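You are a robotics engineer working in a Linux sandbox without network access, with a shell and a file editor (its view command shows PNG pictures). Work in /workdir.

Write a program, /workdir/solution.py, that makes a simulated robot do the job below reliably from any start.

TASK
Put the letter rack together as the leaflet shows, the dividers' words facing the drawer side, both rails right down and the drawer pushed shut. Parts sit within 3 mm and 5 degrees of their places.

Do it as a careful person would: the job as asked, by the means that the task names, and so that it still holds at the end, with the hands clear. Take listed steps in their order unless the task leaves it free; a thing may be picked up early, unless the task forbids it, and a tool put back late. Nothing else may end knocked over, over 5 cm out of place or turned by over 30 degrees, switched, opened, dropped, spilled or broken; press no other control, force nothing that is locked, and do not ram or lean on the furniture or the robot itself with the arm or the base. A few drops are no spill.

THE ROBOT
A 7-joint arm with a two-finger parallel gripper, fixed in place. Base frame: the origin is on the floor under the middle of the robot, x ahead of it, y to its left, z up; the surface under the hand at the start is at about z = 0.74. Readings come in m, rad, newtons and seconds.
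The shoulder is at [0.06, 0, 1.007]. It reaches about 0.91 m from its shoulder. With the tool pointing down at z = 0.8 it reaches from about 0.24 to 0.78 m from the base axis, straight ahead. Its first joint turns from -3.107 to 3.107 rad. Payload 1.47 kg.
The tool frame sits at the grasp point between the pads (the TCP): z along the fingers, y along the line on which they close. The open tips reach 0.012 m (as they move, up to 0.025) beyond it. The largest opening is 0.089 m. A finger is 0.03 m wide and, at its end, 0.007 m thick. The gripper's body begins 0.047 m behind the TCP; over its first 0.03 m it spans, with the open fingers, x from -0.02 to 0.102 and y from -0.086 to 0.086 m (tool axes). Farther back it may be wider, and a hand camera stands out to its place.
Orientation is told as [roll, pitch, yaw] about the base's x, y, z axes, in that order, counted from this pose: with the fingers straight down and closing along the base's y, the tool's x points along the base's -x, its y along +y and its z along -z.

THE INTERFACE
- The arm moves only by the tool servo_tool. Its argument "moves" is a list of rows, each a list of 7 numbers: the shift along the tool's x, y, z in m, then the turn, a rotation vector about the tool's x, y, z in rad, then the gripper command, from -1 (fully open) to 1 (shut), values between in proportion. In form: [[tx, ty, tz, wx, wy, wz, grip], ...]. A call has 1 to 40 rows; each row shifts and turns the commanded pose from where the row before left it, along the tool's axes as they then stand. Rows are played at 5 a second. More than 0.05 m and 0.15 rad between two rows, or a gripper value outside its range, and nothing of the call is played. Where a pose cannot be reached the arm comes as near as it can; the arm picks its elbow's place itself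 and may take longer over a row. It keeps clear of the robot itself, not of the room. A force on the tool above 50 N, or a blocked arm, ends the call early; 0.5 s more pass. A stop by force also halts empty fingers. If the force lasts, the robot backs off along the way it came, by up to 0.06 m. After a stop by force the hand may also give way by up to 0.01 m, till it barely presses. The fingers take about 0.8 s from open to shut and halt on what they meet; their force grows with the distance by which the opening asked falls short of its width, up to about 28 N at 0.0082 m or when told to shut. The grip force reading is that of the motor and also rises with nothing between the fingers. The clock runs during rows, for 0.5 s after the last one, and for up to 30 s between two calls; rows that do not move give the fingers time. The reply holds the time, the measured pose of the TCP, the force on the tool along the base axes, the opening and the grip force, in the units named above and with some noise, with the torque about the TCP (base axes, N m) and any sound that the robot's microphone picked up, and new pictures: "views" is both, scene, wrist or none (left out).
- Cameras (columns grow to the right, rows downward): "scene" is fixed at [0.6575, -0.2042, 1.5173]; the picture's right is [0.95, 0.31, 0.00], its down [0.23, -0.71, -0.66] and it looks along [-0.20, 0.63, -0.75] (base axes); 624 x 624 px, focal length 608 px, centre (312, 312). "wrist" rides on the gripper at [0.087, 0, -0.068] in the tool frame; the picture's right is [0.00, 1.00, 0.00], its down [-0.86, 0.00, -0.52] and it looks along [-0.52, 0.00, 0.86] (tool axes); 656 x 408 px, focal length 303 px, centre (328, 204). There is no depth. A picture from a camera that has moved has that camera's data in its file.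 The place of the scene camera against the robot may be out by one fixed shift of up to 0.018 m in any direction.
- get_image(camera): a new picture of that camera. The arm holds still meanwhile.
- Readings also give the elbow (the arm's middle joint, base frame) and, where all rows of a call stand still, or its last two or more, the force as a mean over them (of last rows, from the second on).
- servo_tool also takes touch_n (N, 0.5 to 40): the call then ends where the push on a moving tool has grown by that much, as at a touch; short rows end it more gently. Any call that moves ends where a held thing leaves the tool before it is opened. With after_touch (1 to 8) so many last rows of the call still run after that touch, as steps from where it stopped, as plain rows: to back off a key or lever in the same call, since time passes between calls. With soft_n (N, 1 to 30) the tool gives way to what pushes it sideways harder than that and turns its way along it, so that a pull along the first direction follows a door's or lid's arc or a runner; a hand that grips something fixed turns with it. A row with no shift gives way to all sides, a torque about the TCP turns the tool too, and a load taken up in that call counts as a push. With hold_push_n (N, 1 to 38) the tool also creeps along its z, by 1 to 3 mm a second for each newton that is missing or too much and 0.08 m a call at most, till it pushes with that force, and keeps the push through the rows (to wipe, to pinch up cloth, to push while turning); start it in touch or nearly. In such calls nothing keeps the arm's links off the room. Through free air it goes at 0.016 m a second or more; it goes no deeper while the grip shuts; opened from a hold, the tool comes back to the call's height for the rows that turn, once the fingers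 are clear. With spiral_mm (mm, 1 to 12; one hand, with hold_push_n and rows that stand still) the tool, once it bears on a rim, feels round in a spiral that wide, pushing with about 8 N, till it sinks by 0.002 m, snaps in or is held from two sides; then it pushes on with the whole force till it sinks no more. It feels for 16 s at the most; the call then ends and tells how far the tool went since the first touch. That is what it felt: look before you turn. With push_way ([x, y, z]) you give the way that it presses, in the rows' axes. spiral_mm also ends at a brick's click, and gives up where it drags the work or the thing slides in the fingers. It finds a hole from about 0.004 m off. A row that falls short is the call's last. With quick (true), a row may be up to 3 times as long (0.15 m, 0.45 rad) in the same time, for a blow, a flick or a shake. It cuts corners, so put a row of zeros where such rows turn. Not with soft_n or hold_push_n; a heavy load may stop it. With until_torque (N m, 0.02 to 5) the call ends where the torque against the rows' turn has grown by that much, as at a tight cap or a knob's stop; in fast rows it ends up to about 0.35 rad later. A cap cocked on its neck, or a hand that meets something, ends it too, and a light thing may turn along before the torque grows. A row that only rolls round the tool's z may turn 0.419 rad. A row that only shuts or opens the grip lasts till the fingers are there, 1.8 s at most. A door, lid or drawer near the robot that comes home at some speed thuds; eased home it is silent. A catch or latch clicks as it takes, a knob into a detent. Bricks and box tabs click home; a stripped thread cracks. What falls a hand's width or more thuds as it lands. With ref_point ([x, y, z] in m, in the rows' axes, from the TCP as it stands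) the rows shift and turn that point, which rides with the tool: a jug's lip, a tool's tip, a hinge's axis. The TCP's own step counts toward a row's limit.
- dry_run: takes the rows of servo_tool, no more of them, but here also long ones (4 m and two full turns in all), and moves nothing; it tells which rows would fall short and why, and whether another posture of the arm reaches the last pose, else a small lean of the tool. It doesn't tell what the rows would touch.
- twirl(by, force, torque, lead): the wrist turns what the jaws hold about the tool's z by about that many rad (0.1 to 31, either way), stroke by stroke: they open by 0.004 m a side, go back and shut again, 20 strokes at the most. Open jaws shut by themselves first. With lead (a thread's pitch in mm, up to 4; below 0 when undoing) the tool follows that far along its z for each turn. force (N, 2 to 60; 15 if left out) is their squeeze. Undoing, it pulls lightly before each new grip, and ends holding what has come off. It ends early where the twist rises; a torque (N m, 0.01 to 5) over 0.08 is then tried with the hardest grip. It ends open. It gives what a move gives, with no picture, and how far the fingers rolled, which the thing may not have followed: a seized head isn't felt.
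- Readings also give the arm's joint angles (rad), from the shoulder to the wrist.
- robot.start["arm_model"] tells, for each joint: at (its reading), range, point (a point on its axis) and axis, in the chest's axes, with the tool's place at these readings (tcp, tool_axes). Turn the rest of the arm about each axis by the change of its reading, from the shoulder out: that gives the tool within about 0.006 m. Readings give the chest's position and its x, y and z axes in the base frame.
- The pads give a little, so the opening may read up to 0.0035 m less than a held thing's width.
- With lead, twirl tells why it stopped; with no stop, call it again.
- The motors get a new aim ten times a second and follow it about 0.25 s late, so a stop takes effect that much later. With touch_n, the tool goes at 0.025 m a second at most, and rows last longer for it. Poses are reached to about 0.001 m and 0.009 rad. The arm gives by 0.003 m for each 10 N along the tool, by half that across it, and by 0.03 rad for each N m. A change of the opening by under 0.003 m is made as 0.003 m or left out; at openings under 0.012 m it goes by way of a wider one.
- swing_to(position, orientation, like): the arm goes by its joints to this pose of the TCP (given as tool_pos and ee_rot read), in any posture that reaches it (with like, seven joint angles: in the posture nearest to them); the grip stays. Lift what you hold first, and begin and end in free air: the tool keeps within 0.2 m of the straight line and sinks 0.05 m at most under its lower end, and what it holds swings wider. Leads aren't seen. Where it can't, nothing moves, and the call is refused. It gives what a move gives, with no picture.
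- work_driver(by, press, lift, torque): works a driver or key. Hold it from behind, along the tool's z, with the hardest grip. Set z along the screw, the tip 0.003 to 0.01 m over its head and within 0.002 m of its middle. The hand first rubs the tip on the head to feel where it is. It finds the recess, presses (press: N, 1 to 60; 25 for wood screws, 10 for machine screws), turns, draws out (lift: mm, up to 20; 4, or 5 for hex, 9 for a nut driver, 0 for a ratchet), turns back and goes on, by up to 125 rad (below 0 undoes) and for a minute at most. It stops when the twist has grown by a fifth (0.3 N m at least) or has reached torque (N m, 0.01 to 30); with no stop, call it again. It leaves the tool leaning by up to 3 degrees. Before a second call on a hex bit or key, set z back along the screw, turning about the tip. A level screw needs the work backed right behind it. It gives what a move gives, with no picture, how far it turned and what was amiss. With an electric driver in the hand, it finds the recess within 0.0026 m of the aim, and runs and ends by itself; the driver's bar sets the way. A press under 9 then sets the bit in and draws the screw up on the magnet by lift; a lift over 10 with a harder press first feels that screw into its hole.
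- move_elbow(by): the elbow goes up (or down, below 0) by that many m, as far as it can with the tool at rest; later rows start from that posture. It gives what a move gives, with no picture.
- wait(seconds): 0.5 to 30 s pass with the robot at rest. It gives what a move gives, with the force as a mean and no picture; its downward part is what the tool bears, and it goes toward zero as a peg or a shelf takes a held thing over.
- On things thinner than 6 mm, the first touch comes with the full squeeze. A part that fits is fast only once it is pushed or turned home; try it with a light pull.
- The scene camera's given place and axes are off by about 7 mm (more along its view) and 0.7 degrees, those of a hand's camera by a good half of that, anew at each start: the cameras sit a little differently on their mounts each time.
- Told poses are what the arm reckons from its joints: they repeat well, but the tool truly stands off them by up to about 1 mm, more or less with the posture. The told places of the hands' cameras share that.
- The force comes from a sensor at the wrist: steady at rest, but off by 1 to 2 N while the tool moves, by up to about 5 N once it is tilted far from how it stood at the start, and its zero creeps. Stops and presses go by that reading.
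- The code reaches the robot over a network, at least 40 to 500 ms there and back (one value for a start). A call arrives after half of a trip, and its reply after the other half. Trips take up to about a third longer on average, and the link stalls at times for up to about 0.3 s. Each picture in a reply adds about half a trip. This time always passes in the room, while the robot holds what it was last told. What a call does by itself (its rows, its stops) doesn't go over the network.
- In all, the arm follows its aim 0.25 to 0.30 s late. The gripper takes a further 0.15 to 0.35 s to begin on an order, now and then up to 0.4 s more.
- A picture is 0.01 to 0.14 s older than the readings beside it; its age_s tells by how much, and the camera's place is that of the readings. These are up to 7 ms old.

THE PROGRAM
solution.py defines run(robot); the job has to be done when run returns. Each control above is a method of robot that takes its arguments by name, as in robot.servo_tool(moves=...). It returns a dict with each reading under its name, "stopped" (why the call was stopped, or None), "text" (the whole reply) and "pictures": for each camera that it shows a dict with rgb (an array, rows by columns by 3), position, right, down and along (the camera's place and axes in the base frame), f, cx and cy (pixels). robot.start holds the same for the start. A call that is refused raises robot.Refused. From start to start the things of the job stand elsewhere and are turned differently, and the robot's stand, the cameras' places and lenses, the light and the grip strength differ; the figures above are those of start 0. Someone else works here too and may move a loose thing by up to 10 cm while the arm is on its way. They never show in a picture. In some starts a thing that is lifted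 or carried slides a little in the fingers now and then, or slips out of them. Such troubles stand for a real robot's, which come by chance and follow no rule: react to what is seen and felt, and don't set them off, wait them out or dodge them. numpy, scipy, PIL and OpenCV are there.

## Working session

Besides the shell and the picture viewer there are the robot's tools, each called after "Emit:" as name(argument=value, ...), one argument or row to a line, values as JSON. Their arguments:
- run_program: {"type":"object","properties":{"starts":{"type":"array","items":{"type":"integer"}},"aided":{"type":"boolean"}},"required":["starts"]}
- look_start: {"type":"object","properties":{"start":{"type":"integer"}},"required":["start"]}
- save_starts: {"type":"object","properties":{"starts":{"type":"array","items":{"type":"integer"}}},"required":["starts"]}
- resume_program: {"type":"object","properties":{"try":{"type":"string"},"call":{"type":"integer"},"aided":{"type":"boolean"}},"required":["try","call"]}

Start 0 reads:
t: 0.0
tool_pos: [0.104, 0.497, 1.0398]
ee_rot: [0.0, 0.0, 0.0]
wrist_force: [0.0, 0.0, 0.0]
wrist_torque: [0.0, 0.0, 0.0]
opening: 0.0888
finger_force: 0.0
joint angles: [1.445, 0.066, 0.04, 1.752, -0.002, 1.323, -1.658]
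elbow: [0.067, 0.0719, 1.296]
chest position: [-0.0, -0.0001, 1.007]
chest axes: [[1.0, 0.0002, 0.0], [-0.0002, 1.0, 0.0], [0.0, 0.0, 1.0]]
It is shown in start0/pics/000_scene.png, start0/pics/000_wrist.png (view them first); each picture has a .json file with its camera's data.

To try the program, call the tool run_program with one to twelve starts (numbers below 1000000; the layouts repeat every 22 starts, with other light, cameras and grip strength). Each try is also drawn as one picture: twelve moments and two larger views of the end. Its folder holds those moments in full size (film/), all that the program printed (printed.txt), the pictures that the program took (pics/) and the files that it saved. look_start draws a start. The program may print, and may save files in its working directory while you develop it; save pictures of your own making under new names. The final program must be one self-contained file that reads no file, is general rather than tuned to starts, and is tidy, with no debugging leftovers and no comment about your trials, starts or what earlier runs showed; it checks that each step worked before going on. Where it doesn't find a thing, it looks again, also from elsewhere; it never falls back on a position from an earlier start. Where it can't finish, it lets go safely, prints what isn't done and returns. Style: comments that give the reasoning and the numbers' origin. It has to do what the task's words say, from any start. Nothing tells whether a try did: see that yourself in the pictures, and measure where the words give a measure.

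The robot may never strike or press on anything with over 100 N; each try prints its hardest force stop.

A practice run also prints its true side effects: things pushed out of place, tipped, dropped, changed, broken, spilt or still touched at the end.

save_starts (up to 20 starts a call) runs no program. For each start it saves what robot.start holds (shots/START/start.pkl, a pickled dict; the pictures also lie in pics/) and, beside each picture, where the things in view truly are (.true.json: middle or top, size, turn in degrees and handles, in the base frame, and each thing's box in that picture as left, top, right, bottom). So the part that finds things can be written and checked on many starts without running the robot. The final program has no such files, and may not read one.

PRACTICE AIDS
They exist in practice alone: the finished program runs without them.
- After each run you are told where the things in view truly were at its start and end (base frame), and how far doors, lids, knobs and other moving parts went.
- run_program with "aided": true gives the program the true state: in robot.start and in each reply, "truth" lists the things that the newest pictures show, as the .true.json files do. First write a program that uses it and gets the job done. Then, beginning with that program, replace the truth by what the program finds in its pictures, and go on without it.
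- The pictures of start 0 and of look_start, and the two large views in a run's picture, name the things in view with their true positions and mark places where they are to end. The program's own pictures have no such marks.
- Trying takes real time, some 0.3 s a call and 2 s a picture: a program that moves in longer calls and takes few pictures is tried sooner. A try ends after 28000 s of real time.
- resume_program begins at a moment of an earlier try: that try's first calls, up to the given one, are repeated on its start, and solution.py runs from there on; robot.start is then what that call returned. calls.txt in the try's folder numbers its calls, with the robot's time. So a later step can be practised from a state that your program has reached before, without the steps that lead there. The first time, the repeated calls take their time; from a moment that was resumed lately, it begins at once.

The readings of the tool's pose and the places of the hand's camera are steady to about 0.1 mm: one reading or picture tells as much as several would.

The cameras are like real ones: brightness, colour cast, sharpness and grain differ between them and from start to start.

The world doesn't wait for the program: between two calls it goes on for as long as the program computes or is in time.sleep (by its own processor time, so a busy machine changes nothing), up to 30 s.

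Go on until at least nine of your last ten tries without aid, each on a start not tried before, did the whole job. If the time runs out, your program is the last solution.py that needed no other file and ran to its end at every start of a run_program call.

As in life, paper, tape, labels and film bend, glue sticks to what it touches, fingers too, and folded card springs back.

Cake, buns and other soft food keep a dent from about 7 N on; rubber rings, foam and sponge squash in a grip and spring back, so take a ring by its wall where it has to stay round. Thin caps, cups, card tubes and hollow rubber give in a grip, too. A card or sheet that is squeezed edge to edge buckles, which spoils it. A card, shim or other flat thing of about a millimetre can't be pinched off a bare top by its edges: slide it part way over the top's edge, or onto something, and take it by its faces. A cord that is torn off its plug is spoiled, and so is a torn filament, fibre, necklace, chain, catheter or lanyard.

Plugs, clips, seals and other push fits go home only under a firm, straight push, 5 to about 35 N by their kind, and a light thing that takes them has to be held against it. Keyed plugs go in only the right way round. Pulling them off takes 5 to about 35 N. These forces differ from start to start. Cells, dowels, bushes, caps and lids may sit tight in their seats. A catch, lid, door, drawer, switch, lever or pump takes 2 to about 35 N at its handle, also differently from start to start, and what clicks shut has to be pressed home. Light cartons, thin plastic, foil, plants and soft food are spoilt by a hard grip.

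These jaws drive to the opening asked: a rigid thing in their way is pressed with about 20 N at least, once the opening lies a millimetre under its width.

```bash
cd /workdir; ls -laR . | head -50; cat start0/pics/*.json; nproc; free -g; python3 -c "import numpy, scipy, cv2, PIL; print(numpy.__version__, scipy.__version__, cv2.__version__, PIL.__version__)"; python3 --version; pip list 2>/dev/null
```

```text
.:
total 16
drwxr-xr-x  4 agent agent 4096 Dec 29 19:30 .
drwxr-xr-x 22 root  root  4096 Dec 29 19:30 ..
drwxr-xr-x  2 agent agent 4096 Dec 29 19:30 pics
drwxr-xr-x  3 agent agent 4096 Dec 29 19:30 start0

./pics:
total 8
drwxr-xr-x 2 agent agent 4096 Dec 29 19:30 .
drwxr-xr-x 4 agent agent 4096 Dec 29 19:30 ..

./start0:
total 12
drwxr-xr-x 3 agent agent 4096 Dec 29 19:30 .
drwxr-xr-x 4 agent agent 4096 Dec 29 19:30 ..
drwxr-xr-x 2 agent agent 4096 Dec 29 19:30 pics

./start0/pics:
total 892
drwxr-xr-x 2 agent agent   4096 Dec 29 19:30 .
drwxr-xr-x 3 agent agent   4096 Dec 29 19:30 ..
-rw-r--r-- 1 agent agent    198 Jan  1  1970 000_scene.json
-rw-r--r-- 1 agent agent 559058 Jan  1  1970 000_scene.png
-rw-r--r-- 1 agent agent    194 Jan  1  1970 000_wrist.json
-rw-r--r-- 1 agent agent 333646 Jan  1  1970 000_wrist.png
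{"position": [0.6575, -0.2042, 1.5173], "right": [0.9518, 0.3069, 0.0], "down": [0.2296, -0.7121, -0.6635], "along": [-0.2036, 0.6315, -0.7482], "f": 607.9, "cx": 312.0, "cy": 312.0, "age_s": 0.073}{"position": [0.0161, 0.4963, 1.1073], "right": [-0.0007, 1.0, 0.0003], "down": [0.8568, 0.0004, 0.5157], "along": [0.5157, 0.0007, -0.8568], "f": 302.6, "cx": 328.0, "cy": 204.0, "age_s": 0.04}2
               total        used        free      shared  buff/cache   available
Mem:               3           0           3           0           0           3
Swap:              0           0           0
2.3.5 1.16.1 4.12.0 12.3.0
Python 3.13.15
```

View /workdir/start0/pics/000_scene.png

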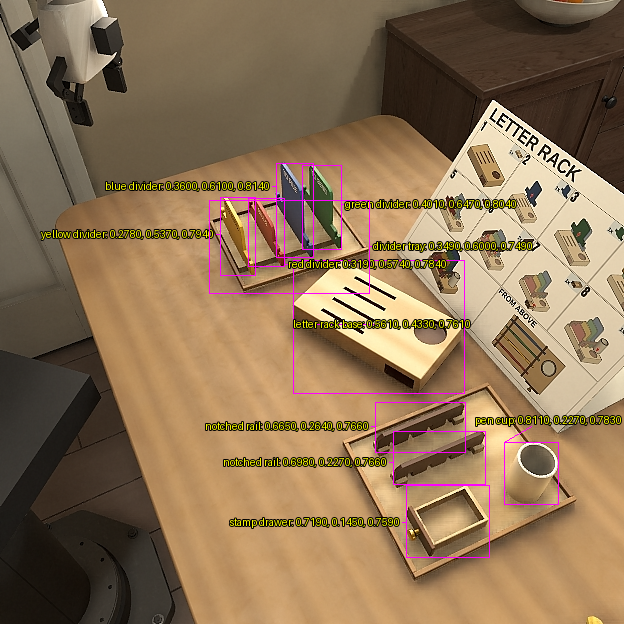

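View /workdir/start0/pics/000_wrist.png

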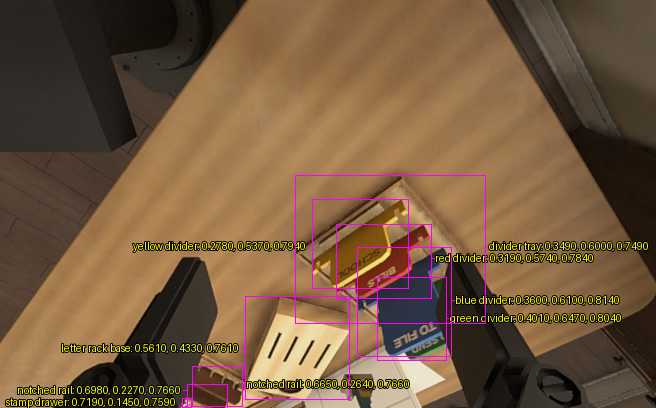

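Emit:
save_starts(
  starts=[0,1,2,3,4,5,6,7,8,9,10,11,12,13,14,15,16,17,18,19],
)

```text
shots/0: start.pkl, pics/000_scene.true.json, pics/000_wrist.true.json
shots/1: start.pkl, pics/000_scene.true.json, pics/000_wrist.true.json
shots/2: start.pkl, pics/000_scene.true.json, pics/000_wrist.true.json
shots/3: start.pkl, pics/000_scene.true.json, pics/000_wrist.true.json
shots/4: start.pkl, pics/000_scene.true.json, pics/000_wrist.true.json
shots/5: start.pkl, pics/000_scene.true.json, pics/000_wrist.true.json
shots/6: start.pkl, pics/000_scene.true.json, pics/000_wrist.true.json
shots/7: start.pkl, pics/000_scene.true.json, pics/000_wrist.true.json
shots/8: start.pkl, pics/000_scene.true.json, pics/000_wrist.true.json
shots/9: start.pkl, pics/000_scene.true.json, pics/000_wrist.true.json
shots/10: start.pkl, pics/000_scene.true.json, pics/000_wrist.true.json
shots/11: start.pkl, pics/000_scene.true.json, pics/000_wrist.true.json
shots/12: start.pkl, pics/000_scene.true.json, pics/000_wrist.true.json
shots/13: start.pkl, pics/000_scene.true.json, pics/000_wrist.true.json
shots/14: start.pkl, pics/000_scene.true.json, pics/000_wrist.true.json
shots/15: start.pkl, pics/000_scene.true.json, pics/000_wrist.true.json
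shots/16: start.pkl, pics/000_scene.true.json, pics/000_wrist.true.json
shots/17: start.pkl, pics/000_scene.true.json, pics/000_wrist.true.json
shots/18: start.pkl, pics/000_scene.true.json, pics/000_wrist.true.json
shots/19: start.pkl, pics/000_scene.true.json, pics/000_wrist.true.json
```

Emit:
save_starts(
  starts=[20,21],
)

```text
shots/20: start.pkl, pics/000_scene.true.json, pics/000_wrist.true.json
shots/21: start.pkl, pics/000_scene.true.json, pics/000_wrist.true.json
```

```bash
cd /workdir; ls -R shots/0; cat shots/0/pics/000_scene.true.json; echo; cat shots/0/pics/000_wrist.true.json; echo; python3 -c "
import pickle
d=pickle.load(open('shots/0/start.pkl','rb'))
for k,v in d.items():
    if k=='pictures':
        for c,p in v.items(): print(c,{a:(b if a!='rgb' else b.shape) for a,b in p.items()})
    else: print(k,repr(v))
"
```

```text
shots/0:
pics
start.pkl

shots/0/pics:
000_scene.json
000_scene.png
000_scene.true.json
000_wrist.json
000_wrist.png
000_wrist.true.json
{"time_s": 0.0, "things": [{"name": "letter rack base", "centre": [0.561, 0.433, 0.761], "size": [0.24, 0.13, 0.042], "yaw": -20.0, "tilt": 0, "foot_top_z": [0.74, 0.782], "box": [293, 260, 464, 393]}, {"name": "red divider", "centre": [0.319, 0.574, 0.784], "size": [0.164, 0.006, 0.074], "yaw": -48.0, "tilt": 0, "foot_top_z": [0.747, 0.821], "box": [248, 198, 284, 266]}, {"name": "yellow divider", "centre": [0.278, 0.537, 0.794], "size": [0.164, 0.006, 0.094], "yaw": -48.0, "tilt": 0, "foot_top_z": [0.747, 0.841], "box": [220, 197, 255, 275]}, {"name": "green divider", "centre": [0.401, 0.647, 0.804], "size": [0.164, 0.006, 0.114], "yaw": -48.0, "tilt": 0, "foot_top_z": [0.747, 0.861], "box": [302, 165, 341, 249]}, {"name": "blue divider", "centre": [0.36, 0.61, 0.814], "size": [0.164,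 0.006, 0.134], "yaw": -48.0, "tilt": 0, "foot_top_z": [0.747, 0.881], "box": [276, 163, 313, 257]}, {"name": "notched rail", "centre": [0.665, 0.264, 0.766], "size": [0.136, 0.006, 0.04], "yaw": 42.0, "tilt": 0, "foot_top_z": [0.746, 0.786], "box": [375, 402, 465, 452]}, {"name": "notched rail", "centre": [0.698, 0.227, 0.766], "size": [0.136, 0.006, 0.04], "yaw": 42.0, "tilt": 0, "foot_top_z": [0.746, 0.786], "box": [393, 431, 485, 484]}, {"name": "pen cup", "centre": [0.811, 0.227, 0.783], "size": [0.048, 0.048, 0.075], "yaw": -48.0, "tilt": 0, "foot_top_z": [0.746, 0.821], "box": [504, 442, 558, 504]}, {"name": "stamp drawer", "centre": [0.719, 0.145, 0.759], "size": [0.058, 0.098, 0.026], "yaw": -48.0, "tilt": 0, "foot_top_z": [0.746, 0.772], "box": [406, 485, 489, 557]}, {"name": "divider tray", "centre": [0.349, 0.6, 0.749], "size": [0.2, 0.24, 0.019], "yaw": -48.0, "tilt": 0, "foot_top_z": [0.74, 0.759], "box": [209, 200, 369, 293]}]}
{"time_s": 0.0, "things": [{"name": "letter rack base", "centre": [0.561, 0.433, 0.761], "size": [0.24, 0.13, 0.042], "yaw": -20.0, "tilt": 0, "foot_top_z": [0.74, 0.782], "box": [245, 296, 349, 399]}, {"name": "red divider", "centre": [0.319, 0.574, 0.784], "size": [0.164, 0.006, 0.074], "yaw": -48.0, "tilt": 0, "foot_top_z": [0.747, 0.821], "box": [336, 224, 431, 298]}, {"name": "yellow divider", "centre": [0.278, 0.537, 0.794], "size": [0.164, 0.006, 0.094], "yaw": -48.0, "tilt": 0, "foot_top_z": [0.747, 0.841], "box": [312, 199, 408, 288]}, {"name": "green divider", "centre": [0.401, 0.647, 0.804], "size": [0.164, 0.006, 0.114], "yaw": -48.0, "tilt": 0, "foot_top_z": [0.747, 0.861], "box": [377, 277, 446, 360]}, {"name": "blue divider", "centre": [0.36, 0.61, 0.814], "size": [0.164, 0.006, 0.134], "yaw": -48.0, "tilt": 0, "foot_top_z":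 [0.747, 0.881], "box": [357, 247, 451, 356]}, {"name": "notched rail", "centre": [0.665, 0.264, 0.766], "size": [0.136, 0.006, 0.04], "yaw": 42.0, "tilt": 0, "foot_top_z": [0.746, 0.786], "box": [192, 366, 242, 406]}, {"name": "notched rail", "centre": [0.698, 0.227, 0.766], "size": [0.136, 0.006, 0.04], "yaw": 42.0, "tilt": 0, "foot_top_z": [0.746, 0.786], "box": [187, 384, 227, 408]}, {"name": "pen cup", "centre": [0.811, 0.227, 0.783], "size": [0.048, 0.048, 0.075], "yaw": -48.0, "tilt": 0, "foot_top_z": [0.746, 0.821]}, {"name": "stamp drawer", "centre": [0.719, 0.145, 0.759], "size": [0.058, 0.098, 0.026], "yaw": -48.0, "tilt": 0, "foot_top_z": [0.746, 0.772], "box": [182, 398, 191, 407]}, {"name": "divider tray", "centre": [0.349, 0.6, 0.749], "size": [0.2, 0.24, 0.019], "yaw": -48.0, "tilt": 0, "foot_top_z": [0.74, 0.759], "box": [295, 175, 485, 323]}]}
stopped None
text 't: 0.0\ntool_pos: [0.104, 0.497, 1.0398]\nee_rot: [0.0, 0.0, 0.0]\nwrist_force: [0.0, 0.0, 0.0]\nwrist_torque: [0.0, 0.0, 0.0]\nopening: 0.0888\nfinger_force: 0.0\njoint angles: [1.445, 0.066, 0.04, 1.752, -0.002, 1.323, -1.658]\nelbow: [0.067, 0.0719, 1.296]\nchest position: [-0.0, -0.0001, 1.007]\nchest axes: [[1.0, 0.0002, 0.0], [-0.0002, 1.0, 0.0], [0.0, 0.0, 1.0]]'
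t 0.0
tool_pos [0.104, 0.497, 1.0398]
ee_rot [0.0, 0.0, 0.0]
wrist_force [0.0, 0.0, 0.0]
wrist_torque [0.0, 0.0, 0.0]
opening 0.0888
finger_force 0.0
joint angles [1.445, 0.066, 0.04, 1.752, -0.002, 1.323, -1.658]
elbow [0.067, 0.0719, 1.296]
chest position [-0.0, -0.0001, 1.007]
chest axes [[1.0, 0.0002, 0.0], [-0.0002, 1.0, 0.0], [0.0, 0.0, 1.0]]
scene {'position': array([ 0.6575, -0.2042,  1.5173]), 'right': array([0.9518, 0.3069, 0.    ]), 'down': array([ 0.2296, -0.7121, -0.6635]), 'along': array([-0.2036,  0.6315, -0.7482]), 'f': 607.9, 'cx': 312.0, 'cy': 312.0, 'age_s': 0.073, 'rgb': (624, 624, 3)}
wrist {'position': array([0.0161, 0.4963, 1.1073]), 'right': array([-7.e-04,  1.e+00,  3.e-04]), 'down': array([8.568e-01, 4.000e-04, 5.157e-01]), 'along': array([ 5.157e-01,  7.000e-04, -8.568e-01]), 'f': 302.6, 'cx': 328.0, 'cy': 204.0, 'age_s': 0.04, 'rgb': (408, 656, 3)}
arm_model {'at': [1.44443, 0.06667, 0.03927, 1.75301, -0.00262, 1.32244, -1.65736], 'range': [[-3.05433, 3.05433], [-2.02458, 2.05949], [-3.05433, 3.05433], [-0.05236, 3.15905], [-3.05433, 3.05433], [-1.65806, 3.10669], [-3.05433, 3.05433]], 'point': [[0.06, 0.0, 0.0], [0.06, 0.0, 0.0], [0.0625, 0.0194, 0.2923], [0.067, 0.0716, 0.2889], [0.0975, 0.4213, 0.2796], [0.0975, 0.4213, 0.2796], [0.1041, 0.4969, 0.1826]], 'axis': [[0.0, 0.0, 1.0], [-0.992, 0.126, 0.0], [0.0084, 0.0661, 0.9978], [-0.9962, 0.087, 0.0026], [0.0837, 0.9656, -0.2462], [-0.9963, 0.0864, 0.0001], [-0.0001, -0.0005, -1.0]], 'slides': [False, False, False, False, False, False, False], 'tcp': [0.1041, 0.4969, 0.0328], 'tool_axes': [[-1.0, 0.0, 0.0002], [0.0, 1.0, -0.0005], [-0.0001, -0.0005, -1.0]]}
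```

```bash
cd /workdir; mkdir -p w; cat > w/mont.py <<'E'
import sys, numpy as np
from PIL import Image, ImageDraw
def mont(ims, cols, out, scale=1.0, labels=None):
    ims=[Image.fromarray(i) if isinstance(i,np.ndarray) else (Image.open(i).convert('RGB') if isinstance(i,str) else i) for i in ims]
    ims=[i.resize((int(i.width*scale),int(i.height*scale)),Image.LANCZOS) for i in ims]
    w=max(i.width for i in ims);h=max(i.height for i in ims)
    rows=(len(ims)+cols-1)//cols
    M=Image.new('RGB',(w*cols,h*rows))
    for k,i in enumerate(ims):
        M.paste(i,((k%cols)*w,(k//cols)*h))
        if labels: ImageDraw.Draw(M).text(((k%cols)*w+3,(k//cols)*h+3),str(labels[k]),fill=(0,255,0))
    M.save(out)
E
cd w; python3 -c "
from mont import *
for a in range(0,22,6):
    r=list(range(a,min(a+6,22)))
    mont([f'../shots/{i}/pics/000_scene.png' for i in r],3,f'm{a}.png',1.0,r)
"
cd ..; python3 -c "
import json,pickle
for i in range(22):
    d=pickle.load(open(f'shots/{i}/start.pkl','rb'))
    print(i,d['tool_pos'],d['ee_rot'],d['chest position'],d['pictures']['scene']['position'],d['pictures']['scene']['f'],d['pictures']['wrist']['f'])
    for t in json.load(open(f'shots/{i}/pics/000_scene.true.json'))['things']:
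        print('    ',t['name'],t['centre'],t['size'],t['yaw'],t['foot_top_z'], {k:v for k,v in t.items() if k not in ('name','centre','size','yaw','foot_top_z','box','tilt')})
" > w/all.txt; head -90 w/all.txt
```

```text
0 [0.104, 0.497, 1.0398] [0.0, 0.0, 0.0] [-0.0, -0.0001, 1.007] [ 0.6575 -0.2042  1.5173] 607.9 302.6
     letter rack base [0.561, 0.433, 0.761] [0.24, 0.13, 0.042] -20.0 [0.74, 0.782] {}
     red divider [0.319, 0.574, 0.784] [0.164, 0.006, 0.074] -48.0 [0.747, 0.821] {}
     yellow divider [0.278, 0.537, 0.794] [0.164, 0.006, 0.094] -48.0 [0.747, 0.841] {}
     green divider [0.401, 0.647, 0.804] [0.164, 0.006, 0.114] -48.0 [0.747, 0.861] {}
     blue divider [0.36, 0.61, 0.814] [0.164, 0.006, 0.134] -48.0 [0.747, 0.881] {}
     notched rail [0.665, 0.264, 0.766] [0.136, 0.006, 0.04] 42.0 [0.746, 0.786] {}
     notched rail [0.698, 0.227, 0.766] [0.136, 0.006, 0.04] 42.0 [0.746, 0.786] {}
     pen cup [0.811, 0.227, 0.783] [0.048, 0.048, 0.075] -48.0 [0.746, 0.821] {}
     stamp drawer [0.719, 0.145, 0.759] [0.058, 0.098, 0.026] -48.0 [0.746, 0.772] {}
     divider tray [0.349, 0.6, 0.749] [0.2, 0.24, 0.019] -48.0 [0.74, 0.759] {}
1 [0.3933, 0.3342, 1.0206] [0.0, 0.0, 0.0] [0.0001, 0.0, 1.0068] [ 0.1821 -0.3856  1.5702] 543.7 302.6
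     letter rack base [0.683, 0.002, 0.761] [0.24, 0.13, 0.042] -141.0 [0.74, 0.782] {}
     red divider [0.618, 0.302, 0.784] [0.164, 0.006, 0.074] -106.0 [0.747, 0.821] {}
     yellow divider [0.565, 0.317, 0.794] [0.164, 0.006, 0.094] -106.0 [0.747, 0.841] {}
     green divider [0.724, 0.272, 0.804] [0.164, 0.006, 0.114] -106.0 [0.747, 0.861] {}
     blue divider [0.671, 0.287, 0.814] [0.164, 0.006, 0.134] -106.0 [0.747, 0.881] {}
     notched rail [0.676, -0.21, 0.766] [0.136, 0.006, 0.04] 1.0 [0.746, 0.786] {}
     notched rail [0.677, -0.26, 0.766] [0.136, 0.006, 0.04] 1.0 [0.746, 0.786] {}
     pen cup [0.763, -0.334, 0.783] [0.048, 0.048, 0.075] -89.0 [0.746, 0.821] {}
     stamp drawer [0.639, -0.336, 0.759] [0.058, 0.098, 0.026] -89.0 [0.746, 0.772] {}
     divider tray [0.656, 0.291, 0.749] [0.2, 0.24, 0.019] -106.0 [0.74, 0.759] {}
2 [0.3903, 0.3639, 1.0587] [-0.002, 0.0, 0.0] [0.0, -0.0001, 1.0069] [ 0.6039 -0.3421  1.4199] 587.2 302.6
     letter rack base [0.536, 0.372, 0.761] [0.24, 0.13, 0.042] 56.0 [0.74, 0.782] {}
     red divider [0.364, 0.519, 0.784] [0.164, 0.006, 0.074] -49.0 [0.747, 0.821] {}
     yellow divider [0.323, 0.483, 0.794] [0.164, 0.006, 0.094] -49.0 [0.747, 0.841] {}
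     green divider [0.448, 0.591, 0.804] [0.164, 0.006, 0.114] -49.0 [0.747, 0.861] {}
     blue divider [0.406, 0.555, 0.814] [0.164, 0.006, 0.134] -49.0 [0.747, 0.881] {}
     notched rail [0.716, 0.232, 0.766] [0.136, 0.006, 0.04] 31.0 [0.746, 0.786] {}
     notched rail [0.742, 0.19, 0.766] [0.136, 0.006, 0.04] 31.0 [0.746, 0.786] {}
     pen cup [0.853, 0.169, 0.783] [0.048, 0.048, 0.075] -59.0 [0.746, 0.821] {}
     stamp drawer [0.747, 0.105, 0.759] [0.058, 0.098, 0.026] -59.0 [0.746, 0.772] {}
     divider tray [0.395, 0.545, 0.749] [0.2, 0.24, 0.019] -49.0 [0.74, 0.759] {}
3 [0.5328, -0.0327, 1.0301] [0.0, -0.002, 0.0] [0.0, -0.0001, 1.007] [-0.1675  0.345   1.4829] 765.6 302.6
     letter rack base [0.528, 0.364, 0.761] [0.24, 0.13, 0.042] -140.0 [0.74, 0.782] {}
     red divider [0.317, 0.56, 0.784] [0.164, 0.006, 0.074] -27.0 [0.747, 0.821] {}
     yellow divider [0.293, 0.511, 0.794] [0.164, 0.006, 0.094] -27.0 [0.747, 0.841] {}
     green divider [0.366, 0.659, 0.804] [0.164, 0.006, 0.114] -27.0 [0.747, 0.861] {}
     blue divider [0.342, 0.61, 0.814] [0.164, 0.006, 0.134] -27.0 [0.747, 0.881] {}
     notched rail [0.664, 0.274, 0.766] [0.136, 0.006, 0.04] 45.0 [0.746, 0.786] {}
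     notched rail [0.7, 0.239, 0.766] [0.136, 0.006, 0.04] 45.0 [0.746, 0.786] {}
     pen cup [0.813, 0.245, 0.783] [0.048, 0.048, 0.075] -45.0 [0.746, 0.821] {}
     stamp drawer [0.724, 0.158, 0.759] [0.058, 0.098, 0.026] -45.0 [0.746, 0.772] {}
     fittings tray [0.724, 0.235, 0.749] [0.2, 0.24, 0.018] -45.0 [0.74, 0.758] {}
4 [0.2997, 0.4081, 1.0546] [-0.002, -0.002, -0.002] [-0.0001, 0.0001, 1.0069] [ 0.6957 -0.4061  1.8058] 857.2 302.6
     letter rack base [0.486, 0.375, 0.761] [0.24, 0.13, 0.042] -48.0 [0.74, 0.782] {}
     red divider [0.31, 0.559, 0.784] [0.164, 0.006, 0.074] -46.0 [0.747, 0.821] {}
     yellow divider [0.27, 0.522, 0.794] [0.164, 0.006, 0.094] -46.0 [0.747, 0.841] {}
     green divider [0.39, 0.635, 0.804] [0.164, 0.006, 0.114] -46.0 [0.747, 0.861] {}
     blue divider [0.35, 0.597, 0.814] [0.164, 0.006, 0.134] -46.0 [0.747, 0.881] {}
     notched rail [0.673, 0.254, 0.766] [0.136, 0.006, 0.04] 37.0 [0.746, 0.786] {}
     notched rail [0.702, 0.214, 0.766] [0.136, 0.006, 0.04] 37.0 [0.746, 0.786] {}
     pen cup [0.815, 0.204, 0.783] [0.048, 0.048, 0.075] -53.0 [0.746, 0.821] {}
     stamp drawer [0.716, 0.13, 0.759] [0.058, 0.098, 0.026] -53.0 [0.746, 0.772] {}
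     divider tray [0.339, 0.587, 0.749] [0.2, 0.24, 0.019] -46.0 [0.74, 0.759] {}
5 [0.1658, 0.4218, 1.0198] [0.0, 0.0, 0.002] [0.0001, 0.0, 1.007] [ 0.562  -0.1306  1.5689] 610.2 302.6
     letter rack base [0.473, 0.474, 0.761] [0.24, 0.13, 0.042] -73.0 [0.74, 0.782] {}
     red divider [0.248, 0.636, 0.784] [0.164, 0.006, 0.074] -41.0 [0.747, 0.821] {}
     yellow divider [0.212, 0.595, 0.794] [0.164, 0.006, 0.094] -41.0 [0.747, 0.841] {}
     green divider [0.321, 0.719, 0.804] [0.164, 0.006, 0.114] -41.0 [0.747, 0.861] {}
     blue divider [0.285, 0.677, 0.814] [0.164, 0.006, 0.134] -41.0 [0.747, 0.881] {}
     notched rail [0.652, 0.337, 0.766] [0.136, 0.006, 0.04] 32.0 [0.746, 0.786] {}
     notched rail [0.679, 0.295, 0.766] [0.136, 0.006, 0.04] 32.0 [0.746, 0.786] {}
     pen cup [0.791, 0.277, 0.783] [0.048, 0.048, 0.075] -58.0 [0.746, 0.821] {}
     stamp drawer [0.686, 0.211, 0.759] [0.058, 0.098, 0.026] -58.0 [0.746, 0.772] {}
     divider tray [0.275, 0.666, 0.749] [0.2, 0.24, 0.019] -41.0 [0.74, 0.759] {}
6 [0.3883, 0.2519, 1.0809] [-0.002, 0.0, 0.0] [0.0001, -0.0, 1.0069] [ 0.6238 -0.6639  1.5292] 827.3 302.6
     letter rack base [0.479, 0.394, 0.761] [0.24, 0.13, 0.042] -123.0 [0.74, 0.782] {}
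     red divider [0.298, 0.574, 0.784] [0.164, 0.006, 0.074] -60.0 [0.747, 0.821] {}
     yellow divider [0.251, 0.547, 0.794] [0.164, 0.006, 0.094] -60.0 [0.747, 0.841] {}
     green divider [0.393, 0.63, 0.804] [0.164, 0.006, 0.114] -60.0 [0.747, 0.861] {}
     blue divider [0.346, 0.602, 0.814] [0.164, 0.006, 0.134] -60.0 [0.747, 0.881] {}
     notched rail [0.677, 0.281, 0.766] [0.136, 0.006, 0.04] 31.0 [0.746, 0.786] {}
     notched rail [0.703, 0.238, 0.766] [0.136, 0.006, 0.04] 31.0 [0.746, 0.786] {}
     pen cup [0.814, 0.217, 0.783] [0.048, 0.048, 0.075] -59.0 [0.746, 0.821] {}
     stamp drawer [0.708, 0.153, 0.759] [0.058, 0.098, 0.026] -59.0 [0.746, 0.772] {}
7 [0.1641, 0.4454, 1.038] [0.0, 0.0, 0.002] [-0.0, 0.0001, 1.0069] [ 0.7037 -0.3557  1.3844] 615.3 302.6
     letter rack base [0.595, 0.402, 0.761] [0.24, 0.13, 0.042] 133.0 [0.74, 0.782] {}
     red divider [0.35, 0.534, 0.784] [0.164, 0.006, 0.074] -42.0 [0.747, 0.821] {}
     yellow divider [0.313, 0.493, 0.794] [0.164, 0.006, 0.094] -42.0 [0.747, 0.841] {}
     green divider [0.424, 0.616, 0.804] [0.164, 0.006, 0.114] -42.0 [0.747, 0.861] {}
     blue divider [0.387, 0.575, 0.814] [0.164, 0.006, 0.134] -42.0 [0.747, 0.881] {}
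     notched rail [0.71, 0.219, 0.766] [0.136, 0.006, 0.04] 47.0 [0.746, 0.786] {}
     notched rail [0.746, 0.185, 0.766] [0.136, 0.006, 0.04] 47.0 [0.746, 0.786] {}
     pen cup [0.859, 0.196, 0.783] [0.048, 0.048, 0.075] -43.0 [0.746, 0.821] {}
     stamp drawer [0.774, 0.105, 0.759] [0.058, 0.098, 0.026] -43.0 [0.746, 0.772] {}
     divider tray [0.377, 0.564, 0.749] [0.2, 0.24, 0.019] -42.0 [0.74, 0.759] {}
8 [0.4423, 0.1367, 1.0321] [0.0, 0.0, 0.0] [0.0, 0.0, 1.0069] [-0.1173  0.6225  1.4429] 737.5 302.6
     letter rack base [0.556, 0.427, 0.761] [0.24, 0.13, 0.042] -89.0 [0.74, 0.782] {}
     red divider [0.312, 0.583, 0.784] [0.164, 0.006, 0.074] -51.0 [0.747, 0.821] {}
```

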